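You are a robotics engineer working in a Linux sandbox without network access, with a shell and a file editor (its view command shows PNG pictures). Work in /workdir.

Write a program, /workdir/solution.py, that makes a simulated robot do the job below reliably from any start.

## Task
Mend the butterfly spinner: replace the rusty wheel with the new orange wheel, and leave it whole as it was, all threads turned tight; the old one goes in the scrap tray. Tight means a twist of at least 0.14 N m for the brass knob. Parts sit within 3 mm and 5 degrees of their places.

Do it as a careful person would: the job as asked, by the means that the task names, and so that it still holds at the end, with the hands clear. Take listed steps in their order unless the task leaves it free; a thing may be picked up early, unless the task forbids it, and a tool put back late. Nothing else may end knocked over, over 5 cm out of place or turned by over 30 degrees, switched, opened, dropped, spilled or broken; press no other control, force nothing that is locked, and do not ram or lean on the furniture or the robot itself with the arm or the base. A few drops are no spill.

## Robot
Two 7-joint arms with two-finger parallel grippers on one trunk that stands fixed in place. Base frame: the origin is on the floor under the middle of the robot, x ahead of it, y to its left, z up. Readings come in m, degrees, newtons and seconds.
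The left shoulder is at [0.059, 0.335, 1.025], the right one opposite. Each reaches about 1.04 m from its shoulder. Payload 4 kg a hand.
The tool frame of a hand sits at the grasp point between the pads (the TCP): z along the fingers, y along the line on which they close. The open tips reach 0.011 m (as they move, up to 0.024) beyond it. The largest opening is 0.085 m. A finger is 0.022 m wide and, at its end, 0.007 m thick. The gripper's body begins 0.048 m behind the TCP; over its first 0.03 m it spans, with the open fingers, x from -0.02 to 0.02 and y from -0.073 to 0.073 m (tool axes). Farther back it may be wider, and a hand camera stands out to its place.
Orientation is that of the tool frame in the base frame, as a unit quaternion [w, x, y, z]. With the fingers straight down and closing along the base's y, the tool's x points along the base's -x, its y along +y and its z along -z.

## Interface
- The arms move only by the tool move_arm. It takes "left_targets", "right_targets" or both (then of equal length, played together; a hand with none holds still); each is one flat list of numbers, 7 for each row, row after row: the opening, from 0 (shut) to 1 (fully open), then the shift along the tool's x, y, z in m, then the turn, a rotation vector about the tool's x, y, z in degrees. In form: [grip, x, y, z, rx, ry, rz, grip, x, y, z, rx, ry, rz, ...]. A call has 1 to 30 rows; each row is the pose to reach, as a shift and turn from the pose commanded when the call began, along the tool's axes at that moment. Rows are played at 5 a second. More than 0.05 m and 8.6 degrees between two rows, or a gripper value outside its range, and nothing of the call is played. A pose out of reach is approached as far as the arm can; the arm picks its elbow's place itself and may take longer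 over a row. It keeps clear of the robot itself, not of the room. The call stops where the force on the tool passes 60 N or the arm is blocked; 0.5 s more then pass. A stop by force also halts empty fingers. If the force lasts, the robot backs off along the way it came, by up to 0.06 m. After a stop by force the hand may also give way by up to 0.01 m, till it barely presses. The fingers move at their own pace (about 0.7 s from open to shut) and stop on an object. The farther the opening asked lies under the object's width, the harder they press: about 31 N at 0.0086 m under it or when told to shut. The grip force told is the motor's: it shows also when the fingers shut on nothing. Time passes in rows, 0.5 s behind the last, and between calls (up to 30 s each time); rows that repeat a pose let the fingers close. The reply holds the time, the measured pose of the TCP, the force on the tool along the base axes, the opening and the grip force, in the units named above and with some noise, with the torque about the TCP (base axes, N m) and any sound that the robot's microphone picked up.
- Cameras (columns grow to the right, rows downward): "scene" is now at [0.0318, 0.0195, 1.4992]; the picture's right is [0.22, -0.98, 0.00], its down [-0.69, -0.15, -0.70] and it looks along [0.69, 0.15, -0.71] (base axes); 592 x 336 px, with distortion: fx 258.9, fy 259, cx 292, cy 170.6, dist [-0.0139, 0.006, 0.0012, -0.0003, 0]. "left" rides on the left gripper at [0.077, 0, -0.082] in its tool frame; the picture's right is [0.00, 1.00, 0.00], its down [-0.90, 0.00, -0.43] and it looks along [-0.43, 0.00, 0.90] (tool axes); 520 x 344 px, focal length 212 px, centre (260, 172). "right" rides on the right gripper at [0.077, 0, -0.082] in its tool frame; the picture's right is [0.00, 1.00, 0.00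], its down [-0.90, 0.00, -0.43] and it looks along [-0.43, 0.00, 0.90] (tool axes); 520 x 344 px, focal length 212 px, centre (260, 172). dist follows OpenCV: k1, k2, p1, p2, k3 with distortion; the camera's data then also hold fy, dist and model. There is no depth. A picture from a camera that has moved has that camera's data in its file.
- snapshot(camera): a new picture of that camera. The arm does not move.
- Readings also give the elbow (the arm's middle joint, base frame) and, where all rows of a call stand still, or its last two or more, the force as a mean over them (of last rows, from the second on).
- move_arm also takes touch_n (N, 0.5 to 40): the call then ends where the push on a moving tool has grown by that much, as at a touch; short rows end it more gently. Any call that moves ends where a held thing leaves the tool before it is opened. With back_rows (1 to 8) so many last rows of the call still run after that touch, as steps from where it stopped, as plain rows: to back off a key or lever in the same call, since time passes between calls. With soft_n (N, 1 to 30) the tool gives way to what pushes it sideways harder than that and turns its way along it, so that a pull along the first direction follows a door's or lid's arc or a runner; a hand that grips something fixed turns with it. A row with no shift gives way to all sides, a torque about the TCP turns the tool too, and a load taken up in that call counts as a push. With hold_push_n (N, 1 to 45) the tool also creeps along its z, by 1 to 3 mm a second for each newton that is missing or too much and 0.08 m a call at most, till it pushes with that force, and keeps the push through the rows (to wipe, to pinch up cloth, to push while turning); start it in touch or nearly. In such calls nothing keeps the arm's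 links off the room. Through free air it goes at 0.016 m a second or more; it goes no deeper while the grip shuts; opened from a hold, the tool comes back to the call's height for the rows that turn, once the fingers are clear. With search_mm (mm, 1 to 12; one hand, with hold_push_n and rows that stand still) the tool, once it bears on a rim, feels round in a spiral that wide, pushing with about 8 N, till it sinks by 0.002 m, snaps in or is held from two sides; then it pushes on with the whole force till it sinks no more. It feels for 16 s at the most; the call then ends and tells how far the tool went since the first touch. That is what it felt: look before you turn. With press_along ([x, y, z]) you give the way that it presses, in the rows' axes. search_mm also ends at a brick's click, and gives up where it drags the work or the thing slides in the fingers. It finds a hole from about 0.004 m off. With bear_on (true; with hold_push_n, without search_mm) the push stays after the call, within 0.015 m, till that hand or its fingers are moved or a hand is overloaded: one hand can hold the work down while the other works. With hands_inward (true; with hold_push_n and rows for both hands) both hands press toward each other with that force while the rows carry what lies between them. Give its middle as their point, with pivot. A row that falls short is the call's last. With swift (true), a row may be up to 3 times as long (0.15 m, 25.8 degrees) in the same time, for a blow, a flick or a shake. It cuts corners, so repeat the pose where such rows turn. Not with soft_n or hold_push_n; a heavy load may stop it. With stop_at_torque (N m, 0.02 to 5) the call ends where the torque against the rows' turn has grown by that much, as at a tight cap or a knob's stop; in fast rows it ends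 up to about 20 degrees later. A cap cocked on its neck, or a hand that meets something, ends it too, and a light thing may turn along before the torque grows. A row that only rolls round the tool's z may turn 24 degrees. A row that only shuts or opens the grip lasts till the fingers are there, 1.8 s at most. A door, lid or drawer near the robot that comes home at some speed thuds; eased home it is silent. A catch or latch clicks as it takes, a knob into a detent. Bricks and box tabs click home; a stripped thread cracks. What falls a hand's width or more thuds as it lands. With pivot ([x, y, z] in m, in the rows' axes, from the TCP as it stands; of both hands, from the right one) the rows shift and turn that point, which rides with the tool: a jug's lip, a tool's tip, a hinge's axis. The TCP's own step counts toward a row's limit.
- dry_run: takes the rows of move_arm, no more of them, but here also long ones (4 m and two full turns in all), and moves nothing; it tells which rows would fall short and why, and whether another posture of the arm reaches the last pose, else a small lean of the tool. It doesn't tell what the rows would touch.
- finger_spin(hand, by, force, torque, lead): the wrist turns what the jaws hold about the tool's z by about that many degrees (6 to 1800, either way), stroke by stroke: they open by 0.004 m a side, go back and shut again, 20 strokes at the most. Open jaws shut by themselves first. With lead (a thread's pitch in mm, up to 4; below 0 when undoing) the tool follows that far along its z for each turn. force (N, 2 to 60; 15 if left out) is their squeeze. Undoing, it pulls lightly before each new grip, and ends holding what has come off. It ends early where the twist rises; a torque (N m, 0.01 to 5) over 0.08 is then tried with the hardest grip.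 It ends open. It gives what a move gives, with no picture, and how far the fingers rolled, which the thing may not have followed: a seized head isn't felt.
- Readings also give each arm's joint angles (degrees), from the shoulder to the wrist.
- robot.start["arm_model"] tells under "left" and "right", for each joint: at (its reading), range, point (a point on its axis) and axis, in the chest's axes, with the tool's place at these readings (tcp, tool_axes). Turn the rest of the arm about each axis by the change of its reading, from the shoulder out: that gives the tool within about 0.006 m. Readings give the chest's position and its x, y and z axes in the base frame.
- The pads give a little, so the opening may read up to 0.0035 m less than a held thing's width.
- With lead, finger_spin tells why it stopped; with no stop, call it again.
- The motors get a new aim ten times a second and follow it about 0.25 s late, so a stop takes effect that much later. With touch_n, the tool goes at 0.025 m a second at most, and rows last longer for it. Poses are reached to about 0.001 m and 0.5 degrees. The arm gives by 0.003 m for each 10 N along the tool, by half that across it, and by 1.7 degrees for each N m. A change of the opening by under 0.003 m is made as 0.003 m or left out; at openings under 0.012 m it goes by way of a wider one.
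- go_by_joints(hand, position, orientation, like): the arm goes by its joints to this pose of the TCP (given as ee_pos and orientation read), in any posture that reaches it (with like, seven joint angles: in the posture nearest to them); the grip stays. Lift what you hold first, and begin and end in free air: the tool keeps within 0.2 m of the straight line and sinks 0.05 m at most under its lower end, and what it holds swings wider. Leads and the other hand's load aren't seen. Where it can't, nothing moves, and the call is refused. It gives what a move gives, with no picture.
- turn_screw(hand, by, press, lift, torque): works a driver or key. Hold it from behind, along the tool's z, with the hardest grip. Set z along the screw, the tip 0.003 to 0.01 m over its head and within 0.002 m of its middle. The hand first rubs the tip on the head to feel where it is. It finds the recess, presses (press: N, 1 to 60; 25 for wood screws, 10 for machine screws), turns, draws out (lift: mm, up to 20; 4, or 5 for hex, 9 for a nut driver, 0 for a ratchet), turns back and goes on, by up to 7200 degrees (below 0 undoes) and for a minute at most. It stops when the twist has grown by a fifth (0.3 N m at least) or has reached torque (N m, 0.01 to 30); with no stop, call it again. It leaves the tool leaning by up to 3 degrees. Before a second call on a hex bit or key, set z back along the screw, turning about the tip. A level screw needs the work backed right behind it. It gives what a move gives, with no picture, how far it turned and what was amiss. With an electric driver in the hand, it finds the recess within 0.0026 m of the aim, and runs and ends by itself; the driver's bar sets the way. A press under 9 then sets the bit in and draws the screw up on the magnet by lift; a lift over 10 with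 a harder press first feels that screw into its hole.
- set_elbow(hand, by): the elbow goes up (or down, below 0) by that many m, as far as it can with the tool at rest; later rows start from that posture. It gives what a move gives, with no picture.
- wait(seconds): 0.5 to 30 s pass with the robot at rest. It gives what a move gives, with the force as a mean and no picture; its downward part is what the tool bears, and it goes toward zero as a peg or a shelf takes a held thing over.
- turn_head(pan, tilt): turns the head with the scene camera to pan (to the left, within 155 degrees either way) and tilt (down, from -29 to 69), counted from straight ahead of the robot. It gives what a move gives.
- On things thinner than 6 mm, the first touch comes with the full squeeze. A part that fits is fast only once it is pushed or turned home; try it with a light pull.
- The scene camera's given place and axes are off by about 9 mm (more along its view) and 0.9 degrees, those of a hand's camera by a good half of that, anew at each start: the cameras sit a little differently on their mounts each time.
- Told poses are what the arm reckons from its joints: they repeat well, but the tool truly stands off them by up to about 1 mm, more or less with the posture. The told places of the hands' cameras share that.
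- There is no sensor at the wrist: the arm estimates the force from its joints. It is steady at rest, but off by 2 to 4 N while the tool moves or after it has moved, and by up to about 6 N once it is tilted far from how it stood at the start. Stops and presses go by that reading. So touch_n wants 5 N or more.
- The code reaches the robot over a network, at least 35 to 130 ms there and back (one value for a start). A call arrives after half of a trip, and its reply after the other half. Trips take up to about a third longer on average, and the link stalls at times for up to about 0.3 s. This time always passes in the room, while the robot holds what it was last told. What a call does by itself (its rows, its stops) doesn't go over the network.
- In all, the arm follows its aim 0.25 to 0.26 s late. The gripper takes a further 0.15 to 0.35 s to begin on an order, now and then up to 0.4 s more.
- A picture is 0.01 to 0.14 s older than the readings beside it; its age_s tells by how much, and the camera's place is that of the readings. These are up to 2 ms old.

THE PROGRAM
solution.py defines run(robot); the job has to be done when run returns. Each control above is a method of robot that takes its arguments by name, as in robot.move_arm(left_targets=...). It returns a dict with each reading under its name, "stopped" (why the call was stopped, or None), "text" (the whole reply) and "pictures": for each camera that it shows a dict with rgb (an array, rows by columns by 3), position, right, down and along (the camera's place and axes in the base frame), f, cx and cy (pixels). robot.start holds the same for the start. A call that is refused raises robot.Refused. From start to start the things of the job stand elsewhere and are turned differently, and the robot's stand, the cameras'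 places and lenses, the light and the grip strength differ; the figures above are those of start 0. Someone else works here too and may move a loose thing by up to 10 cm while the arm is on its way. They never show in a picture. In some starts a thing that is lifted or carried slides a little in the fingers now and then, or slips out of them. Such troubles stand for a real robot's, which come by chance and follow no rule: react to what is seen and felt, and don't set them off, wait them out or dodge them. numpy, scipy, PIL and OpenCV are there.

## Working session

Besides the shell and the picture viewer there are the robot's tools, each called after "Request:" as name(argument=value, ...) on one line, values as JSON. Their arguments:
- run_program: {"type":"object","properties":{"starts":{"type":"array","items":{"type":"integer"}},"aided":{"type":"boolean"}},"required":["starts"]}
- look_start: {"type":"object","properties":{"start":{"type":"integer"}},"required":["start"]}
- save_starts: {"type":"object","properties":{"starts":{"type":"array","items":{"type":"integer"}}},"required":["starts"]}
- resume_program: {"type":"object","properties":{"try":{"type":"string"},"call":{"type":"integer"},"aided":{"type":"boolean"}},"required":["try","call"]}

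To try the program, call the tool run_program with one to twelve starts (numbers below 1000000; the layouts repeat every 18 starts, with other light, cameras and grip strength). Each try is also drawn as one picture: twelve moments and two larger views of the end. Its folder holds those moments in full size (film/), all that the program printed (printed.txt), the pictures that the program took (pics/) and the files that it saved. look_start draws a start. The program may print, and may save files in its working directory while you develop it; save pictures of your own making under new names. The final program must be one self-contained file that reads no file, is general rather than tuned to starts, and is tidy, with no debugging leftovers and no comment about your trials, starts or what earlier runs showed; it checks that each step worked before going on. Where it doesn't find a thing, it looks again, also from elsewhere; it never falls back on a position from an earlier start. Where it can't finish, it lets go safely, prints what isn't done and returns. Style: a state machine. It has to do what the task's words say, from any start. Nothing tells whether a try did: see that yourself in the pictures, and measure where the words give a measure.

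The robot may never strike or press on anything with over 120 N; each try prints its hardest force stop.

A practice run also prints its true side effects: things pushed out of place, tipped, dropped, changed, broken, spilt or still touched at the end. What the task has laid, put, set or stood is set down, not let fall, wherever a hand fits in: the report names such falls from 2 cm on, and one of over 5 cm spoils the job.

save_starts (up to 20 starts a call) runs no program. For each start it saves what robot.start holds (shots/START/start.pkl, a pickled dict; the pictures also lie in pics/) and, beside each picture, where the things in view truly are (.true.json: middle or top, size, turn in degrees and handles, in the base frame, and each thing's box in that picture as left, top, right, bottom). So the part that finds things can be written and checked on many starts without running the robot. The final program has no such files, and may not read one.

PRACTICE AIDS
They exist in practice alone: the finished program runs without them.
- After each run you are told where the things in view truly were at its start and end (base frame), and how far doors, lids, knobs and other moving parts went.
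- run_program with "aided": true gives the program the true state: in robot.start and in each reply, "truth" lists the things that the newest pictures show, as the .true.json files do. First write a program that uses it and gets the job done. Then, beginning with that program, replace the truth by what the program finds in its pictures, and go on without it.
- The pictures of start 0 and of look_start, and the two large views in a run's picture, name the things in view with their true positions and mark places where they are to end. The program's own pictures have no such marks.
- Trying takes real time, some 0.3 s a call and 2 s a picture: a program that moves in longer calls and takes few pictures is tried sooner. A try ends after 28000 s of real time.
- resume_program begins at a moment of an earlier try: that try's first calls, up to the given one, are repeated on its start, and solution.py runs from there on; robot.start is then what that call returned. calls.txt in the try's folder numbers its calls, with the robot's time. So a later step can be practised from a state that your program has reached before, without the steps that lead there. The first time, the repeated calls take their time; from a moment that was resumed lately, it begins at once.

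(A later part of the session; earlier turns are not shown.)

```bash
cd /workdir && sed -n 760,1181p dev/main.py
```

```text
                possible = (height < 0.05) | (off_rod < 0.13)
            else:
                possible = (height < 0.022) | (off_rod < (FOOT_RADIUS if height < 0.04 else 0.005))
            if part is KNOB and height < THREAD_START:
                possible &= off_rod > 0.022
            layers.append(at(places[possible], self.table + height))
        points = np.vstack(layers)
        found = find_in_space(views, part, points)
        if found:
            views.append(self.look_at(found[0][:2]))
            found = find_in_space(views, part, points[distance(points, found[0]) < 0.04])
        return views[-1].lie(part, found[0]) if found and not part.wings else found

    def spinner_columns(self, stack):
        """What the hand has to clear of the spinner with this stack."""
        wheels = [(*self.rod, part.span - 0.005, part.seat + WHEEL_HEIGHT) for part in stack if part.wings]
        return [(*self.rod, FOOT_RADIUS, FOOT_HEIGHT), (*self.rod, 0.012, ROD_TIP), *wheels]

    def columns(self, part, stack):
        """The spinner and the other parts, which the hand should clear on its way to a part."""
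        others = [(*place, other.span - 0.02, WHEEL_HEIGHT if other.wings else other.length)
                  for other, place in self.places.items() if other is not part]
        return self.spinner_columns(stack) + others

    def wheels_on_rod(self):
        return any(part.wings for part in self.stack)

    def tangled(self, part):
        """Whether a wheel on the table reaches under those on the rod."""
        return part.wings and self.wheels_on_rod() and distance(self.places[part], self.rod) < 0.17

    def parking_place(self, part, lean):
        """The free place with the most room for the part and the hand, near the spinner where there are several."""
        room = cv2.distanceTransform(self.free.astype(np.uint8), cv2.DIST_L2, 5) * CELL
        places, room = GRID[::2, ::2].reshape(-1, 2), room[::2, ::2].ravel()
        margins = [room - part.span - 0.01, distance(places, self.rod) - part.span - 0.11]
        margins += [leeway(hold_pose(part, places, self.table, easy_heading(places), each), self.table,
                           self.columns(part, MENDED)) for each in {lean, part.lean}]
        taken = {other: place for other, place in self.places.items() if other is not part}
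        if not part.wings and BLUE in self.stack:
            taken[BLUE] = self.parking_place(BLUE, BLUE.lean)
        margins += [distance(places, place) - part.span - other.span for other, place in taken.items()]
        return places[np.argmax(np.minimum(np.min(margins, 0), 0.02) - 0.02 * distance(places, self.rod))]

    def headings(self, part, xy, yaw):
        """The hand's heading for taking a part from the table, and the one that then suits it at the rod."""
        turns = np.arange(-60, 61)
        picks = easy_heading(xy) + turns
        rod_turns = np.zeros(len(turns))
        if part in self.yaws:
            rod_turns = wrap(self.yaws[part] - yaw + picks - easy_heading(self.rod), 120)
        gaps = leeway(hold_pose(part, xy, self.table, picks), self.table, self.columns(part, self.stack))
        if gaps.max() < 0 or self.tangled(part):
            self.lose(part, 'is hard to get at')
        best = np.argmin((turns / 35) ** 2 + (rod_turns / 30) ** 2 + (np.maximum(0.012 - gaps, 0) / 0.004) ** 2)
        return picks[best], easy_heading(self.rod) + np.clip(rod_turns[best], -35, 35)

    def best_grip(self, part, middle, axis, by_ends=False):
        """The best way to take a part as it lies: across its axis, or by its ends, which only moves it."""
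        if by_ends:
            middle, axis = middle + axis * (KNOB_HEIGHT - KNOB.length) / 2 * (part is KNOB), np.cross(UP, axis)
        steepest = 50 if part.wings else 130
        spins, leans = np.mgrid[0:360:6, -steepest:steepest + 1:5].reshape(2, -1)
        tilt = Rotation.align_vectors([axis], [UP])[0]
        places, turns = hold_pose(part, np.zeros(2), -part.length / 2, spins, leans)
        places, turns = middle + tilt.apply(places), tilt * turns
        tips = (hand_balls((places, turns))[:, :4, 2] - HAND[:4, 3]).min(1)
        lifts = np.maximum(self.table + 0.002 - tips, 0)
        # Tips that are lifted clear of the table go forward too, so that the pads still cover the part.
        fingers = turns.apply(UP)
        places += lifts[:, None] * at(fingers, 1)
        slants = np.abs(turns.apply([0, 1, 0])[:, 2])
        gaps = np.where(slants < 0.25, leeway((places, turns), self.table, self.spinner_columns(self.stack)), -1)
        crowding = np.clip(0.01 - leeway((places, turns), self.table, self.columns(part, self.stack)), 0, 0.02)
        swings = (turns * tool_turn(easy_heading(middle[:2]), 25).inv()).magnitude()
        standing_leans = np.clip(leans, *STANDING_LEANS)
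        left_tilted = np.abs(leans - standing_leans)
        stands = (left_tilted <= 35) & (not by_ends)
        cost = np.where(stands, (np.maximum(left_tilted - 15, 0) / 10) ** 2, 10 if by_ends else 14)
        cost += (np.maximum(0.01 - gaps, 0) / 0.003) ** 2 + (crowding / 0.008) ** 2 + (lifts / 0.01) ** 2
        cost += (slants / 0.2) ** 2 + (np.maximum(0.7 + fingers[:, 2], 0) / 0.15) ** 2
        cost += (swings / 1.5) ** 2 + (swings / 1.6) ** 4
        for failed in self.failed_grips:
            cost += 4 * ((turns * failed.inv()).magnitude() < 0.6)
        k = cost.argmin()
        return Grip(places[k], turns[k], stands[k], standing_leans[k] * stands[k], gaps[k], cost[k])

    def reach_for(self, part, place, turn):
        """Brings the open fingers round a stray part: down from above, and the last of the way along themselves."""
        start = place - turn.apply([0, 0, 0.03])
        self.move((at(start, max(self.table + CARRY_HEIGHT, start[2]) + 0.03), turn), opening=part.width + 0.022)
        self.move((start + 0.03 * UP, turn), stride=0.025)
        if self.feel((start, turn), (place, turn), force=8):
            if distance(self.arm.pose[0], place) > 0.012:
                raise Setback(f'the fingers met something on the way to the {part.name}')
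            self.move(self.arm.raised(0.002))

    def make_room(self, trouble):
        """The state that takes the spinner further apart, as long as there are wheels on it."""
        if not self.wheels_on_rod():
            raise Setback(trouble)
        return State.UNSCREW if KNOB in self.stack else State.TAKE

    def thread_holds(self):
        """Tries the held knob with a light pull; where it follows, it ends lifted off the rod."""
        slack, level = self.arm.aim, self.arm.pose[0][2]
        for pose in (self.arm.raised(0.003), slack):
            self.arm.go(pose, stride=0.002)
            self.check()
            if self.arm.pose[0][2] > level + 0.0007:
                self.arm.go(self.arm.raised(0.012), stride=0.002, touch_n=7)
                self.check()
                return self.arm.pose[0][2] < level + 0.005
        return True

    def wind(self, way):
        """Rolls the wrist back for a full stroke the given way."""
        self.roll(-way * STROKE / 2 - self.arm.wrist_roll, opening=0 if self.held else KNOB.width + 0.013)

    # ------------------------------------------------------------ states

    def survey(self):
        """Clears the right hand away and finds the spinner, the new wheel and the tray."""
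        if self.view is None:
            Arm(self.robot, 'right').go((RIGHT_HAND_ASIDE, tool_turn(180, 0)))
        self.unwind()
        near = distance(GRID, SHOULDER[:2]) < 0.95
        self.rod = wheel = self.tray = None
        for place in SURVEY_PLACES:
            view = self.look_from(place, SURVEY_HEIGHT, 0, 25)
            if self.rod is None:
                self.rod = view.find_wheel(BLUE, BLUE.seat, near)
            if self.tray is None:
                self.tray = view.find_tray(near, least=0.85)
            if wheel is None and self.rod is not None:
                wheel = view.find_wheel(ORANGE, 0, near & (distance(GRID, self.rod) > 0.12))
            if wheel is not None and self.tray is not None:
                self.places[ORANGE] = wheel
                return State.GAUGE
        raise Setback('the spinner, the new wheel and the tray were not all found')

    def gauge(self):
        """Measures the spinner, the way its wheels stand, and the camera's mount."""
        darkness = []
        for turn in (-22, 22, 0, 0, 11, -11):
            view = self.look_from(self.rod, LOOK_HEIGHT, easy_heading(self.rod) + turn)
            darkness.append(view.tint('dark'))
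            # Only the fingers are dark in every picture.
            found = view.calibrate(np.min(darkness, 0), self.arm.pose, self.rod) if len(darkness) > 2 else None
            if found is None:
                continue
            self.rod = found[1]
            if distance(view.position[:2], self.rod) < 0.012:
                self.mount, _, self.table = found
                self.yaws = {ORANGE: view.wheel_yaw(RUSTY, self.rod, RUSTY.seat),
                             BLUE: view.wheel_yaw(BLUE, self.rod, BLUE.seat)}
                return State.UNSCREW
        raise Setback('the spinner could not be measured')

    def inspect(self):
        """Looks down the rod, checks what is on it, and picks the next step."""
        if self.arm.twisted():
            self.unwind()
        for reach in (0.006, 0.03, 0.12, 0.006):
            view = self.look_from(self.rod, LOOK_HEIGHT, easy_heading(self.rod))
            found = view.foot(self.rod, reach)
            self.rod = self.rod if found is None else found
            if found is not None and distance(view.position[:2], found) < 0.015:
                break
        else:
            raise Setback('the foot of the spinner is not to be seen')
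        if self.strays:
            return State.RESCUE
        if self.stack and not view.on_rod(self.stack[-1], self.rod):
            self.lose(self.stack.pop(), 'is not on the rod')
        self.yaw_errors = {part: wrap(yaw - view.wheel_yaw(part, self.rod, part.seat), 120)
                           for part, yaw in self.yaws.items() if part in self.stack}
        return self.next_step()

    def next_step(self):
        for part, proper in zip(self.stack, MENDED):
            on_top = part is self.stack[-1]
            askew = abs(self.yaw_errors.get(part, 0)) > (2 if on_top else 4.5)
            if askew and on_top:
                return State.ALIGN
            if askew or part is not proper:
                return State.UNSCREW if KNOB in self.stack else State.TAKE
        if not self.scrapped or len(self.stack) < len(MENDED):
            wanted = MENDED[len(self.stack)] if self.scrapped else RUSTY
            self.wanted, self.fetches = wanted, self.fetches * (wanted is self.wanted)
            return State.FETCH
        return State.DONE if self.tight else State.UNSCREW

    def unscrew(self):
        """Undoes the knob stroke by stroke till it follows a pull."""
        self.tight = False
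        heading = easy_heading(self.rod) - 10
        self.move(hold_pose(KNOB, self.rod, self.table + KNOB.seat + 0.002, heading), opening=FULL_OPENING)
        for stroke in range(1, 12):
            self.wind(-1)
            self.arm.set_fingers(0)
            if abs(self.arm.width - KNOB.width) > 0.003:
                raise Setback('the fingers did not close on the knob')
            self.roll(-STROKE, advance=-PITCH * STROKE / 360)
            if not self.thread_holds():
                break
        else:
            raise Setback('the knob does not come off')
        self.held, self.lean = self.stack.pop(), KNOB.lean
        self.thread_length = max(self.thread_length, (stroke - 1) * STROKE)
        self.roll(-self.arm.wrist_roll)
        return State.PARK

    def take(self):
        """Lifts the top part off the rod."""
        part, heading = self.stack[-1], easy_heading(self.rod)
        self.grasp_on_rod(part, heading)
        self.stack.pop()
        self.move(self.arm.raised(CARRY_HEIGHT - part.seat), stride=0.02)
        return State.SCRAP if part is RUSTY else State.PARK

    def park(self):
        """Sets the held part down on a free place of the table."""
        place = self.parking_place(self.held, self.lean)
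        self.set_down(place, 0, easy_heading(place))
        return State.INSPECT

    def scrap(self):
        """Sets the rusty wheel down in the middle of the tray."""
        for short in (0.05, 0.09, 0.13):
            aimed = self.tray
            self.carry(aimed - short * unit(easy_heading(aimed)), easy_heading(aimed))
            found = self.look().find_tray(distance(GRID, aimed) < 0.2)
            if found is not None:
                self.tray = found
                if distance(found, aimed) < 0.03:
                    break
        else:
            raise Setback('the tray is not to be seen')
        place = self.set_down(self.tray, TRAY_FLOOR, easy_heading(self.tray))
        found = self.view.find_tray(distance(GRID, self.tray) < 0.2)
        self.tray = self.tray if found is None else found
        self.scrapped = distance(place, self.tray) < 0.04
        return State.INSPECT

    def fetch(self):
        """Finds the wanted part on the table and takes it."""
        part = self.wanted
        self.fetches += 1
        if self.fetches > 3:
            self.lose(part, 'does not come to its place the usual way')
        rough = self.locate(part)
        yaw = 0
        if part.wings:
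            hub = self.view.body(part, rough, 0, 0.012)
            rough = rough if hub is None else hub
            yaw = self.view.wheel_yaw(part, rough, 0)
        heading, self.rod_heading = self.headings(part, rough, yaw)
        self.move(look_pose(rough, self.table + CLOSE_HEIGHT, heading), opening=part.width + 0.02)
        view = self.look()
        if not part.wings and view.lie(part, at(rough, self.table + part.outline))[1] is not UP:
            self.lose(part, 'lies on its side')
        middle = view.body(part, rough, 0, 0.01)
        if middle is None:
            raise Setback(f'the {part.name} does not stand where it was seen')
        self.move(hold_pose(part, middle, self.table + 0.028, heading), opening=part.width + 0.016)
        self.grasp(part, middle, 0, heading)
        del self.places[part]
        return State.SCRAP if part is RUSTY else State.SCREW if part is KNOB else State.THREAD

    def thread(self):
        """Lines the held part's bore up with the rod and lowers it to its seat."""
        part, heading = self.held, self.rod_heading
        self.carry(self.rod, heading)
        for _ in range(3):
            view = self.look()
            expected, height = self.underside()
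            middle = view.body(part, expected, height, 0.008, least_seen=0.28)
            rod = view.foot(self.rod)
            if middle is None or rod is None or distance(middle, expected) > 0.005:
                break
            self.rod, aim = rod, rod + expected - middle
            seated = hold_pose(part, aim, self.table + part.seat - 0.003, heading)
            self.feel(hold_pose(part, aim, self.table + ROD_TIP + 0.006, heading), seated, force=7)
            for feel_round in (False, True):
                if part.seat + 0.009 < self.underside()[1] < ROD_TIP - 0.003:
                    if feel_round:
                        self.search(2)
                    self.feel((at(self.arm.aim[0], seated[0][2]), seated[1]), force=10)
            if self.underside()[1] < part.seat + 0.009:
                self.release()
                self.stack.append(part)
                self.leave_rod()
                return State.INSPECT
            self.move(self.arm.raised(CARRY_HEIGHT - self.underside()[1]), stride=0.02)
        raise Setback(f'the {part.name} does not go on the rod')

    def align(self):
        """Turns the top wheel on the rod to the way that it stood."""
        part = self.stack[-1]
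        error, heading = np.clip(self.yaw_errors[part], -50, 50), easy_heading(self.rod)
        self.grasp_on_rod(part, heading - error / 2)
        self.stack.pop()
        self.move(*(hold_pose(part, self.rod, self.table + part.seat + 0.002, heading + side * error / 2)
                    for side in (-1, 1)))
        self.feel(self.arm.raised(-0.003))
        self.release()
        self.stack.append(part)
        self.leave_rod()
        return State.INSPECT

    def screw(self):
        """Sets the knob on the rod's tip and runs it most of the way down the thread."""
        self.carry(self.rod, easy_heading(self.rod) - 10)
        rod = self.look().foot(self.rod)
        if rod is None:
            raise Setback('the foot of the spinner is not where it was')
        self.wind(1)
        place, turn = self.arm.aim
        self.feel(*((at(self.rod, place[2] - drop), turn) for drop in (0.006, CARRY_HEIGHT - THREAD_START + 0.004)))
        if self.underside()[1] > THREAD_START + 0.0017:
            self.search(4)
        self.arm.roll(STROKE, advance=0.001 + PITCH * STROKE / 360, stop_at_torque=0.4)
        self.check()
        jammed = self.arm.stopped
        if not self.thread_holds():
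            raise Setback('the thread of the knob did not catch')
        self.release()
        self.stack.append(KNOB)
        if jammed:
            raise Setback('the knob jams at the start of its thread')
        self.turned = STROKE
        while self.turned <= self.thread_length - 2 * STROKE and not self.arm.stopped:
            self.wind(1)
            before = self.arm.wrist_roll
            self.arm.roll(STROKE, advance=PITCH * STROKE / 360, opening=0, stop_at_torque=0.4)
            self.turned += self.arm.wrist_roll - before if self.arm.stopped else STROKE
        self.roll(-self.arm.wrist_roll, opening=KNOB.width + 0.013)
        return State.TIGHTEN

    def tighten(self):
        """Turns the knob home, till it bears the torque without giving way."""
        for _ in range(6):
            reply = self.robot.finger_spin(hand='left', by=720, force=20, torque=TIGHT, lead=1000 * PITCH)
            self.arm.read(reply)
            self.arm.restart()
            self.turned += reply['fingers rolled']
            if 'rose to the torque' in (reply['stopped'] or '') and abs(reply['fingers rolled']) < 10:
                break
        else:
            raise Setback('the knob does not get tight')
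        self.tight = self.turned > self.thread_length - 400
        self.arm.set_fingers(FULL_OPENING)
        self.roll(-self.arm.wrist_roll)
        return State.INSPECT

    def recover(self):
        """Gets the hand free and empty after a setback."""
        if not self.yaws:
            return State.SURVEY
        if self.held:
            return State.PARK
        if self.arm.opening == 0:
            self.arm.set_fingers(self.arm.width + 0.016)
        rise = self.table + CARRY_HEIGHT + 0.025 - self.arm.aim[0][2]
        if rise > 0:
            self.arm.go(self.arm.raised(rise), stride=0.03)
        return State.INSPECT

    def rescue(self):
        """Seeks the latest stray part and takes it as it lies; wheels that are in the way come off the rod first."""
        part, self.fetches = self.strays[-1], 0
        found = self.seek(part)
        if not found:
            return self.make_room(f'the {part.name} is nowhere to be seen')
        middle, axis = found
        if distance(middle[:2], self.rod) < 0.008:
            self.places.pop(part, None)
            self.stack.append(self.strays.pop())
            return State.INSPECT
        self.places[part] = middle[:2]
        if part is RUSTY and distance(middle[:2], self.tray) < 0.03 and middle[2] < self.table + TRAY_RIM:
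            self.strays.pop()
            self.scrapped = True
            return State.INSPECT
        grips = [self.best_grip(part, middle, axis)]
        if axis is not UP and not part.wings:
            grips.append(self.best_grip(part, middle, axis, by_ends=True))
            if part is not KNOB:
                grips.append(self.best_grip(part, middle, -axis))
        grip = min(grips, key=lambda grip: grip.cost)
        if grip.gap < (0 if self.wheels_on_rod() else -0.012) or self.tangled(part):
            return self.make_room(f'the {part.name} is out of reach')
        self.failed_grips.append(grip.turn)
        self.reach_for(part, grip.place, grip.turn)
        self.close_on(part, grip.lean, tolerance=0.01)
        self.failed_grips.clear()
        del self.places[part]
        if grip.stands:
            self.strays.pop()
        self.move(self.arm.raised(self.table + CARRY_HEIGHT + part.span / 2 - middle[2]), stride=0.02)
        return State.PARK

    def finish(self):
        """Leaves the hand empty and clear of everything, and tells how the job stands."""
        for step in (self.park if self.held else None, self.recover if self.yaws else None, self.withdraw):
            try:
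                if step:
                    step()
            except (Setback, self.robot.Refused) as trouble:
                print(f'While clearing away: {trouble}')
        undone = [f'the {part.name} is not on the rod' for part in MENDED if part not in self.stack]
        undone += ['the rusty wheel is not in the tray'] * (not self.scrapped)
        undone += ['the knob is not tight'] * (not self.tight)
        print('Not done: ' + '; '.join(undone) + '.' if undone else 'The spinner is mended.')

    def withdraw(self):
        self.move(look_pose(SURVEY_PLACES[0], self.table + SURVEY_HEIGHT, 0, 25))


def run(robot):
    Mender(robot).run()
```

```bash
cd /workdir && cat dev/tail.py; cat dev/mock2.py; cat dev/lg.sh; ls; ls dev
```

```text
# ---- practice logging ----
import sys, pickle
_run = run
def run(robot):
    out = open('log.txt', 'w', buffering=1); views = []; last = {}
    def log(*a): print(*a, file=out)
    def rr(x, k=1, n=1): return np.round(np.array(x) * k, n).tolist()
    class Proxy:
        def __getattr__(s, name):
            f = getattr(robot, name)
            if name in ('start', 'Refused'): return f
            def g(**kw):
                rep = f(**kw); s.n = s.__dict__.get('n', 0) + 1
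                if name == 'snapshot':
                    T = {t['name']: t for t in rep.get('truth', [])}
                    views.append(dict(tag=f'{s.n}', state=last.get('state'), pic=rep['pictures'][kw['camera']], p=M.arm.pose[0], R=M.arm.pose[1].as_matrix(), w=M.arm.width, truth=T, held=M.held and M.held.name, mount=M.mount, table=M.table, rod=M.rod, white=M.white))
                    pickle.dump(views, open('views.pkl', 'wb'))
                    ch = []
                    for n, t in T.items():
                        key = (tuple(t.get('centre', ())), t.get('yaw'), t.get('tilt'))
                        if last.get(n) != key: ch.append(f"{''.join(w[:4] for w in n.split()[-2:])} {rr(key[0], 1000, 0)} {key[1]} {key[2]}".replace('.0', '')); last[n] = key
                    log(f'{s.n:4d}        pic', '; '.join(ch))
                else:
                    ex = [l for l in rep['text'].split('\n') if not l.startswith(('left_', 'right_', 'chest', 'head pan', 'time:', 'left joints allow', 'right joints allow', 'stopped'))]
                    o = {k: v for k, v in kw.items() if 'targets' not in k}
                    log(f"{s.n:4d} {rep['time']:6.1f} {name[:6]} p", rr(rep['left_ee_pos'], 1000), 'F', rep['left_wrist_force'], 'w', round(rep['left_width'] * 1000, 1), 'j', rr(rep['left_joint angles'], 1, 0).__repr__().replace('.0', ''), 'e', round(rep['left_elbow'][2], 2), o or '', (rep['stopped'] or '')[:130], [e[:170] for e in ex] or '')
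                return rep
            return g
    M = Mender(Proxy())
    def spy(cls, name, show):
        f = getattr(cls, name)
        def g(s, *a, **k):
            r = f(s, *a, **k); log('            =', name, show(r, *a)); return r
        setattr(cls, name, g)
    mm = lambda r, *a: (a[0].name if a and hasattr(a[0], 'name') else '', None if r is None else rr(r, 1000))
    for n in ('foot', 'body', 'find_wheel', 'find_small', 'find_tray'): spy(View, n, mm)
    spy(View, 'wheel_yaw', lambda r, p, *a: (p.name, round(float(r), 1)))
    spy(View, 'calibrate', lambda r, *a: r and (rr(r[0][:3], 1000), rr(np.degrees(r[0][3:]), 1, 2), rr(r[1], 1000), rr(r[2], 1000)))
    spy(Mender, 'headings', lambda r, *a: rr(r))
    spy(Mender, 'seek', lambda r, p: (p.name, r and rr(r[0], 1000, 0), r and rr(r[1], 1, 2)))
    spy(Mender, 'best_grip', lambda r, *a: ('z', rr(r.turn.apply([0, 0, 1]), 1, 2), 'y', rr(r.turn.apply([0, 1, 0]), 1, 2), 'lean', int(r.lean), int(r.stands), 'gap', rr(r.gap, 1000, 0), 'c', rr(r.cost)))
    for st in State:
        if st is not State.DONE:
            def wrapst(st=st, f=getattr(M, st.name.lower())):
                last['state'] = st.name; log('##', st.name, M.held and M.held.name or '')
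                try: return f()
                except Exception as e: log('!!', repr(e)); raise
            setattr(M, st.name.lower(), wrapst)
    globals().get('experiment', Mender.run)(M) if 'experiment' not in globals() else experiment(M, log, views)
"""logic stand-in: kinematics without physics, vision answered from the state"""
import sys,os,pickle,numpy as np,types
from scipy.spatial.transform import Rotation as Rot
sys.path.insert(0,'/workdir/dev'); import kin
S=types.ModuleType('S'); sys.modules['S']=S
exec(compile(open('/workdir/dev/main.py').read()+open('/workdir/dev/tail.py').read(),'solution.py','exec'),S.__dict__)
S.pickle=type('P',(),{'dump':staticmethod(lambda *a:None)})
class Refused(Exception): pass
def heading_of(turn):
    x,y,_=turn.apply([0,1,0]); return np.degrees(np.arctan2(x,-y))
S.heading_of=heading_of
Z=0.74
class Mock:
    Refused=Refused
    def __init__(s,i,seed=0,slip=0,shove=0):
        s.rng=np.random.default_rng(seed); s.slip=slip; s.shove=shove
        s.start,T=kin.load(i); s.st=dict(s.start); s.t=0; s.pic=s.start['pictures']['left']
        s.rod=np.array(T['cast iron spinner foot']['centre'][:2]); s.tray=np.array([0.748,-0.2]); y=T['cast iron spinner foot']['yaw']
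        s.P={p:dict(xy=s.rod.copy(),z=p.seat,yaw=y+60*(p is S.BLUE),rod=True) for p in S.AS_FOUND}
        s.P[S.ORANGE]=dict(xy=np.array(T['new orange wheel']['centre'][:2]),z=0,yaw=T['new orange wheel']['yaw'],rod=False)
        s.thread=2150; s.held=None; s.w=0.085; s.j7=s.start['left_joint angles'][6]
        q=s.st['left_orientation']; s.R=Rot.from_quat([*q[1:],q[0]]); s.p=np.array(s.st['left_ee_pos']); s.ap=s.p.copy()
    def rep(s,stopped=None):
        q=s.R.as_quat(); r=dict(s.st); r.update(time=round(s.t,1),stopped=stopped,text='',left_ee_pos=s.p.tolist(),left_orientation=[q[3],*q[:3]],left_width=s.w)
        r['left_joint angles']=[0]*6+[s.j7]; r['left_elbow']=[0,0,1]; return r
    def snapshot(s,camera):
        pic=dict(s.pic); ax=s.R.apply([[0,1,0],[-0.9027,0,-0.4303],[-0.4303,0,0.9027]])
        pic.update(position=s.p+s.R.apply(S.CAMERA),right=ax[0],down=ax[1],along=ax[2])
        r=s.rep(); r['pictures']={camera:pic}; return r
    def go_by_joints(s,hand,position,orientation,like):
        s.p=np.array(position); s.ap=s.p.copy(); s.R=Rot.from_quat([*orientation[1:],orientation[0]]); s.j7=10; return s.rep()
    def wait(s,**k): s.t+=k['seconds']; return s.rep()
    def finger_spin(s,by,**k):
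        d=min(by,2150-s.thread); s.thread+=d; s.P[S.KNOB]['z']=0.141-0.006*s.thread/2150; s.held=None; s.w=0.041; s.t+=12+d/12
        r=s.rep('the twist at the wrist rose to the torque asked for' if d<by else None); r['fingers rolled']=d+1; return r
    def under(s,part): return s.p+s.R.apply(s.rel)+[0,0,-Z-part.length/2]
    def mid(s,part): P=s.P[part]; return np.array([*P['xy'],Z+P['z']+part.length/2])
    def fall(s,part):
        P=s.P[part]; P['axis']=S.UP
        if P['rod']: return
        while True:
            xy=P['xy']+s.rng.normal(0,0.03 if part.wings else 0.08,2)
            if 0.5<xy[0]<0.92 and S.distance(xy,s.rod)>0.085 and all(S.distance(xy,Q['xy'])>0.07 for q,Q in s.P.items() if q is not part): break
        P['xy']=xy
        if s.rng.random()<0.7:
            t=np.radians(s.rng.uniform(0,45) if part.wings else 90); P['axis']=S.at(np.sin(t)*S.unit(s.rng.uniform(0,360)),np.cos(t))
        print('      lies',np.round(xy,2),np.round(xy-s.rod,2),np.round(P['axis'],2))
    def move_arm(s,left_targets=None,right_targets=None,swift=False,touch_n=None,**k):
        rows=np.array(left_targets or right_targets).reshape(-1,7); assert 1<=len(rows)<=30,len(rows)
        last=np.zeros(7)
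        for i,r in enumerate(rows):
            assert 0<=r[0]<=1
            d=np.linalg.norm(r[1:4]-last[1:4]); rv=(Rot.from_rotvec(last[4:],degrees=True).inv()*Rot.from_rotvec(r[4:],degrees=True)).as_rotvec(degrees=True); a=np.linalg.norm(rv)
            ok=(d<=0.05 and a<=8.6) or (swift and d<=0.15 and a<=25.8) or (d<=0.0007 and a<=24 and np.abs(rv[:2]).max()<0.01)
            assert ok,(i,d,rv); last=r
        s.t+=0.5
        if left_targets is None: return s.rep()
        p0,R0=s.ap.copy(),s.R
        for r in rows:
            s.t+=0.25; R=R0*Rot.from_rotvec(r[4:],degrees=True); dh=S.wrap(S.heading_of(R)-S.heading_of(s.R)); s.j7-=dh; s.R=R; s.ap=p0+R0.apply(r[1:4]); s.p=s.ap.copy()
            if s.held and r[0]*0.085>s.held.width:
                P=s.P[s.held]; low=(0.141-0.006*s.thread/2150 if s.held is S.KNOB else s.held.seat) if P['rod'] else 0
                if P['z']-low>0.012: print('   LET FALL',s.held.name,P['z']-low)
                P['z']=low; a=s.R.apply(s.relax); tilt=np.degrees(np.arccos(min(1,abs(a[2]) if s.held in (S.RED,S.GREEN) else a[2])))
                if tilt>3: print('   set down with tilt',s.held.name,round(tilt))
                P['axis']=S.UP if tilt<42 or s.held.wings else S.at(a[:2]/np.linalg.norm(a[:2]),0); s.held=None
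            if not s.held:
                s.w=r[0]*0.085
                for part,P in s.P.items():
                    rel=s.R.inv().apply(s.mid(part)-s.p); ax=s.R.inv().apply(P.get('axis',S.UP))
                    if s.w<part.width and abs(rel[0])<0.016 and abs(rel[1])<0.008 and 0<rel[2]<0.034 and abs(ax[1])<0.3: s.held=part; s.w=part.width; s.rel=rel; s.relax=ax
            if s.held:
                P=s.P[s.held]; u=s.under(s.held); P['yaw']+=dh
                if s.held is S.KNOB and P['rod'] and (s.thread>0 or u[2]<0.1415):
                    s.thread=max(0,s.thread-dh)
                    if s.thread>2150: s.thread=2150; s.ap=s.p.copy(); return s.rep('torque')
                    if s.thread>0:
                        z=0.141-0.006*s.thread/2150; P['z']=z
                        if 'grip' not in P: P['grip']=u[2]-z
                        s.p[2]+=z+P['grip']-u[2]
                        if touch_n and abs(s.p[2]-s.ap[2])>0.003: s.ap=s.p.copy(); return s.rep('touch')
                        continue
                P['rod']=np.linalg.norm(u[:2]-s.rod)<0.003 and u[2]<0.146
                low=(0.141 if s.held is S.KNOB else s.held.seat) if P['rod'] else 0
                P['xy'],P['z']=(s.rod.copy() if P['rod'] else u[:2]),max(u[2],low)
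                if u[2]<low-0.0005:
                    s.p[2]+=low-u[2]
                    if touch_n: s.ap=s.p.copy(); return s.rep('touch')
                    if u[2]<low-0.005: print('   RAM',s.held.name,low-u[2])
                if u[2]>low+0.01 and s.rng.random()<s.slip:
                    print('   (slip)',s.held.name); P['z']=low; s.fall(s.held); s.held=None; s.w=0; s.ap=s.p.copy(); return s.rep('left the tool')
            else:
                s.P[S.KNOB].pop('grip',None)
                if s.rng.random()<s.shove:
                    part=list(s.P)[s.rng.integers(6)]
                    if not s.P[part]['rod'] and part is not S.RUSTY: print('   (shove)',part.name); s.P[part]['xy']=s.P[part]['xy']+0.07*S.unit(s.rng.uniform(0,360))
        return s.rep()
m=None
def cell(allowed,xy): return allowed[tuple(np.rint((xy-S.GRID[0,0])/S.CELL).astype(int))]
V=S.View
V.table_colour=lambda s:np.array([180.,170,150])
V.bare_table=lambda s:(S.GRID[...,0]>0.5)&(S.GRID[...,0]<0.9)&(S.GRID[...,1]<0.8)&(S.distance(S.GRID,m.rod)>0.09)&(S.distance(S.GRID,m.tray)>0.16)
V.foot=lambda s,g,reach=0.006:m.rod.copy() if np.abs(g-m.rod).max()<reach+0.002 else None
V.body=lambda s,p,g,b,reach,least_seen=0:m.P[p]['xy'].copy() if np.abs(g-m.P[p]['xy']).max()<reach and (m.held or m.P[p].get('axis',S.UP)[2]>0.9) else None
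V.calibrate=lambda s,im,pose,g:(np.zeros(6),m.rod.copy(),Z)
V.find_wheel=lambda s,p,b,allowed:m.P[p]['xy']+0.003 if cell(allowed,m.P[p]['xy']) else None
V.find_small=lambda s,p,allowed:m.P[p]['xy']+0.002 if cell(allowed,m.P[p]['xy']) else None
V.find_tray=lambda s,allowed,least=0:m.tray.copy() if cell(allowed,m.tray) else None
V.wheel_yaw=lambda s,p,mid,b:S.wrap(m.P[p]['yaw'],120)
V.on_rod=lambda s,p,rod:m.P[p]['rod']
S.find_in_space=lambda views,p,points:(m.mid(p),m.P[p].get('axis',S.UP)) if S.distance(points,m.mid(p)).min()<0.006 else None
V.lie=lambda s,p,mid:(m.mid(p),m.P[p].get('axis',S.UP))
if __name__=='__main__':
    os.chdir('/workdir/tmp'); slip,shove=float(sys.argv[1]),float(sys.argv[2]); keep={c:dict(c.__dict__) for c in (S.View,S.Mender)}
    for i in sys.argv[3:]:
        for c,d in keep.items():
            for k,v in d.items():
                if callable(v): setattr(c,k,v)
        m=Mock(int(i),int(i),slip,shove); S.run(m)
        print(i,round(m.t),'thread',m.thread,[(p.name[:4],int(P['rod'])) for p,P in m.P.items()],np.round(m.P[S.RUSTY]['xy']-m.tray,3))
#!/bin/bash
# lg.sh run from to
awk -v a=${2:-0} -v b=${3:-9999} '$1 ~ /^[0-9]+$/ {n=$1} n>=a && n<=b' runs/$1/log.txt | grep -v "^\['stopped" | sed "s/move_a p//; s/stopped in row//; s/; the commanded pose.*//; s/(left hand): the force on the tool changed by as much as was asked/TOUCH/; s/, /,/g; s/{'touch_n': \([0-9]*\)}/t\1/; s/  */ /g" | cut -c1-${4:-190}
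__pycache__
dev
pics
runs
shots
solution.py
start0
tmp
ba.py
drops.py
exp9.py
exp_drop.py
exp_rescue.py
exp_small.py
kin.py
lg.sh
lib0.py
lib1.py
main.py
main_v1.py
main_v2.py
main_v3.py
main_v4.py
main_v5.py
margins.py
mock.py
mock2.py
resc.py
screws.py
show.py
t_bm.py
t_body.py
t_cal.py
t_cal2.py
t_cal3.py
t_cal4.py
t_cal5.py
t_col.py
t_fing.py
t_fing2.py
t_grip.py
t_hand.py
t_ik.py
t_k.py
t_kick.py
t_kpics.py
t_lie.py
t_lie2.py
t_lie3.py
t_lie4.py
t_map.py
t_num.py
t_off.py
t_prof.py
t_r.py
t_small.py
t_stray.py
t_survey.py
t_top.py
t_tray5.py
t_tray6.py
t_w.py
t_wing.py
t_yaw.py
tail.py
vis.py
```

```bash
cd /workdir && cat dev/screws.py; python3 dev/screws.py '01[58]_*'; ls runs | tail -30
```

```text
import sys,glob,re,numpy as np
for r in sorted(sum((glob.glob('runs/'+p) for p in sys.argv[1:]),[])):
    txt=open(r+'/log.txt').read(); segs=txt.split('\n## ')
    P=lambda l:np.array(eval(re.search(r' p (\[.*?\])',l).group(1))); F=lambda l:eval(re.search(r' F (\[.*?\])',l).group(1))
    cal=re.findall(r'= calibrate (\(.*)',txt); cal=eval(cal[-1]) if cal else None
    for seg in segs:
        L=seg.split('\n')
        if seg.startswith('UNSCREW'):
            c=[P(l) for l in L if ' w 2' in l and ' p [' in l]; o=[P(l) for l in L if ' w 4' in l and ' p [' in l or ' w 39' in l]
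            un=np.mean(c,0)[:2]-cal[2]; uo=np.mean(o,0)[:2]-cal[2]
        if seg.startswith('SCREW') and 'foot' in seg:
            rod=np.array(eval(re.search(r"= foot \('', (\[.*?\])",seg).group(1))); T=[l for l in L if 'touch_n' in l][0]; k=L.index(T)
            c=[P(l) for l in L[k+1:] if ' w 2' in l and ' p [' in l]
            print(r[5:],'rod',rod,'touch',(P(T)[:2]-rod).round(1),'h %.1f'%(P(T)[2]-cal[3]-25),F(T),'SEARCH' if 'search_mm' in seg else '','| closed',(np.mean(c,0)[:2]-rod).round(1),'| unscrew closed',un.round(1),'open',uo.round(1))
015_start200 rod [656.   21.9] touch [-0.4  0.1] h 140.5 [-0.3, -0.6, 1.1]  | closed [-0.4  0.4] | unscrew closed [-0.6 -0.3] open [-0.2  0.1]
015_start201 rod [672.6  70.2] touch [0.4 0.2] h 144.5 [-3.3, -0.6, 1.2] SEARCH | closed [-2.7  0.1] | unscrew closed [-1.  -0.6] open [-0.4 -0.1]
015_start203 rod [673.6  75.5] touch [0.3 1.8] h 142.7 [-1.6, -0.2, -3.9] SEARCH | closed [0.4 2.3] | unscrew closed [ 0.3 -0.2] open [ 0.5 -0.2]
015_start204 rod [643.6 145.4] touch [-0.6  0.4] h 140.8 [0.9, 0.2, 0.8]  | closed [-0.3 -0.3] | unscrew closed [0.2 0.3] open [0.4 0.1]
018_start300 rod [714.9  79.4] touch [-0.2 -0.8] h 141.5 [1.9, -0.7, 3.4]  | closed [-0.9 -0.5] | unscrew closed [ 0.  -0.2] open [-0.1  0.1]
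018_start301 rod [675.2 140.5] touch [-0.5  0.6] h 144.1 [-0.2, 0.9, 0.0] SEARCH | closed [0.6 8.3] | unscrew closed [ 0.1 -0.6] open [ 0.2 -0.2]
018_start301 rod [675.5 140.1] touch [-0.5 -0.1] h 141.2 [0.2, 1.8, 1.5]  | closed [-1.1  0.2] | unscrew closed [ 0.1 -0.6] open [ 0.2 -0.2]
018_start302 rod [669.  208.4] touch [0.2 1.8] h 140.8 [-1.1, 0.1, 5.7]  | closed [-0.1  1.4] | unscrew closed [-0.1 -0.3] open [-0.1 -0.2]
018_start303 rod [693.7 132.9] touch [ 0.1 -0.7] h 140.9 [1.2, -1.2, 1.4]  | closed [ 0.3 -0.5] | unscrew closed [ 0.2 -0.2] open [ 0.2 -0.5]
018_start304 rod [685.4 194.2] touch [0.5 1.1] h 140.6 [1.3, 2.7, 0.8]  | closed [1. 1.] | unscrew closed [0.  0.2] open [0.5 0.3]
018_start305 rod [604.8  32.3] touch [-1.1  0.7] h 141.0 [0.8, 0.9, 1.4]  | closed [-1.1  0.4] | unscrew closed [-0.4  0.1] open [ 0.1 -0. ]
018_start307 rod [706.2 116.1] touch [-1.1  0.2] h 140.7 [-0.1, 0.1, 1.4]  | closed [-0.9  0.4] | unscrew closed [-0.   0.1] open [ 0.4 -0.2]
018_start310 rod [665.3  -5.8] touch [-0.3 -0.5] h 140.9 [0.1, -0.2, 0.0]  | closed [-0.4 -0.3] | unscrew closed [-0.  -0.1] open [-0.  -0.5]
018_start313 rod [601.3  14.5] touch [ 0.5 -0.1] h 140.9 [-0.3, -0.7, 0.3]  | closed [1.2 0.4] | unscrew closed [-0.2  0.2] open [ 0.1 -0.4]
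018_start314 rod [602.9 136.8] touch [-0.2  0.4] h 140.9 [0.0, -0.3, 0.5]  | closed [-0.2  0.6] | unscrew closed [-0.1  0.1] open [ 0.4 -0.2]
018_start315 rod [604.6 148.1] touch [-0.2  1. ] h 143.9 [-0.8, 0.3, -0.2] SEARCH | closed [-0.4  1.3] | unscrew closed [-0.3  0.3] open [0.2 0.5]
014_start112
014_start115
014_start117
014_start119
014_start122
014_start125
015_start200
015_start201
015_start203
015_start204
016_start108
016_start112
016_start117
016_start119
017_start108
017_start112
017_start117
017_start122
018_start300
018_start301
018_start302
018_start303
018_start304
018_start305
018_start306
018_start307
018_start310
018_start313
018_start314
018_start315
```

```bash
cd /workdir && grep -n '^## ' runs/018_start301/log.txt | tail -22; awk '/^## SCREW/{c++} c==1' runs/018_start301/log.txt | head -40 | cut -c1-260
```

```text
275:## INSPECT 
282:## FETCH 
293:## THREAD red bead
301:## INSPECT 
308:## FETCH 
319:## SCREW brass knob
333:## TIGHTEN 
341:## RECOVER 
343:## INSPECT 
349:## RECOVER 
350:## INSPECT 
354:## RESCUE 
371:## PARK brass knob
379:## INSPECT 
383:## RESCUE 
400:## PARK brass knob
408:## INSPECT 
414:## FETCH 
425:## SCREW brass knob
446:## TIGHTEN 
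451:## INSPECT 
457:## RECOVER 
## SCREW brass knob
 213  383.4 move_a p [676.3, 141.0, 922.1] F [-0.6, 2.6, 0.6] w 26.7 j [10, 55, -23, 45, 19, 83, -8] e 1.27   
 214        pic 
            = foot ('', [675.2, 140.5])
 215  386.3 move_a p [675.9, 141.1, 922.8] F [0.6, -0.3, 0.6] w 26.7 j [34, 59, 54, 47, -44, 90, -122] e 1.24   
 216  388.1 move_a p [674.7, 141.1, 910.7] F [-0.2, 0.9, 0.0] w 26.7 j [34, 59, 54, 49, -44, 88, -122] e 1.24 {'touch_n': 6} stopped in row 5 (left hand): the force on the tool changed by as much as was asked; the commanded pose now lies on the row's line 
 217  405.3 move_a p [674.7, 147.7, 908.6] F [-1.5, -1.3, 8.1] w 26.7 j [34, 58, 52, 51, -43, 86, -121] e 1.24 {'hold_push_n': 8, 'search_mm': 4, 'press_along': [-0.005213909222401818, 0.0072650867002332096, 0.9999600160335708]}  ['the left tool went since the
 218  410.7 move_a p [676.8, 148.7, 908.9] F [2.1, -1.1, 8.5] w 26.7 j [-2, 63, -61, 48, 51, 88, 137] e 1.22 {'stop_at_torque': 0.4}  
 219  411.7 move_a p [676.0, 149.3, 908.7] F [2.0, 0.0, 5.0] w 26.7 j [-2, 63, -61, 48, 51, 88, 137] e 1.22   
 220  412.7 move_a p [675.8, 149.4, 908.7] F [2.0, 0.1, 8.9] w 26.7 j [-2, 63, -61, 48, 51, 88, 137] e 1.22   
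 221  414.4 move_a p [675.7, 149.6, 908.6] F [0.5, 1.9, -0.5] w 42.3 j [-2, 63, -61, 48, 51, 88, 137] e 1.22   
 222  419.6 move_a p [674.7, 150.2, 900.8] F [0.0, 1.4, -0.3] w 39.6 j [36, 61, 62, 52, -51, 89, -104] e 1.22   
 223  422.4 move_a p [675.4, 150.0, 902.3] F [1.1, 0.1, 2.4] w 0.0 j [15, 53, -4, 50, 3, 77, -32] e 1.28 {'stop_at_torque': 0.4} stopped in row 6 (left hand): the held thing left the tool; the commanded pose is now the measured one 
 224  424.2 move_a p [675.3, 150.3, 902.5] F [0.3, 1.5, -1.0] w 39.9 j [7, 55, -26, 50, 22, 79, -9] e 1.27   
## TIGHTEN 
 225  473.3 finger p [675.4, 140.4, 902.2] F [1.7, -0.2, 0.1] w 12.9 j [4, 58, -38, 48, 31, 82, 166] e 1.25 {'hand': 'left', 'by': 720, 'force': 20, 'torque': 0.3, 'lead': 1.0}  ['fingers rolled: 720.0', 'strokes: 5']
 226  540.7 finger p [675.1, 139.9, 901.2] F [0.7, 0.7, -0.5] w 12.9 j [16, 52, -1, 50, 0, 76, 2] e 1.28 {'hand': 'left', 'by': 720, 'force': 20, 'torque': 0.3, 'lead': 1.0}  ['fingers rolled: 720.0', 'strokes: 6']
 227  584.1 finger p [675.2, 139.9, 901.1] F [-0.5, 0.0, 0.1] w 12.9 j [9, 54, -20, 49, 16, 78, 89] e 1.27 {'hand': 'left', 'by': 720, 'force': 20, 'torque': 0.3, 'lead': 1.0} it turns too hard, or the strokes slip, at about 0.13 N m ['fingers rolled: 416.0', 
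 228  642.5 finger p [675.4, 140.4, 900.2] F [-0.3, 0.5, 0.7] w 12.9 j [9, 55, -20, 49, 16, 78, 90] e 1.27 {'hand': 'left', 'by': 720, 'force': 20, 'torque': 0.3, 'lead': 1.0}  ['fingers rolled: 720.0', 'strokes: 5']
 229  701.6 finger p [675.7, 140.6, 900.2] F [-0.5, 1.4, 0.0] w 12.9 j [9, 55, -20, 48, 15, 79, 90] e 1.27 {'hand': 'left', 'by': 720, 'force': 20, 'torque': 0.3, 'lead': 1.0}  ['fingers rolled: 720.0', 'strokes: 5']
 230  760.0 finger p [675.4, 140.4, 899.5] F [0.0, 0.0, -0.2] w 12.9 j [9, 55, -21, 48, 15, 79, 91] e 1.27 {'hand': 'left', 'by': 720, 'force': 20, 'torque': 0.3, 'lead': 1.0}  ['fingers rolled: 720.0', 'strokes: 5']
!! Setback('the knob does not get tight')
## RECOVER 
 231  761.3 move_a p [674.7, 140.3, 922.1] F [-0.3, 1.3, 0.1] w 39.9 j [9, 54, -21, 46, 15, 82, 91] e 1.27   
## INSPECT 
 232  762.2 move_a p [674.6, 139.9, 948.6] F [0.2, 1.5, -1.2] w 39.9 j [9, 54, -21, 42, 15, 87, 92] e 1.27   
 233  765.7 move_a p [664.9, 141.9, 950.4] F [0.4, 2.6, -0.6] w 85.2 j [34, 29, 19, 101, -5, 13, -9] e 1.39   
 234        pic 
            = foot ('', [674.8, 140.9])
!! Setback('the brass knob is not on the rod')
## RECOVER 
## INSPECT 
 235  766.7 move_a p [665.0, 142.2, 950.0] F [-0.2, 2.1, -0.8] w 85.2 j [34, 29, 19, 101, -5, 13, -9] e 1.39   
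 236        pic 
            = foot ('', [674.9, 140.9])
## RESCUE 
 237  768.4 move_a p [539.1, 200.9, 1079.1] F [0.9, 1.0, -1.0] w 85.2 j [64, 3, 43, 111, 21, 33, -36] e 1.45   
 238        pic 
 239  771.1 move_a p [540.0, 501.2, 1078.6] F [-0.6, 1.0, -0.2] w 85.2 j [84, -15, 104, 108, -2, 33, 27] e 1.43   
 240        pic 
```

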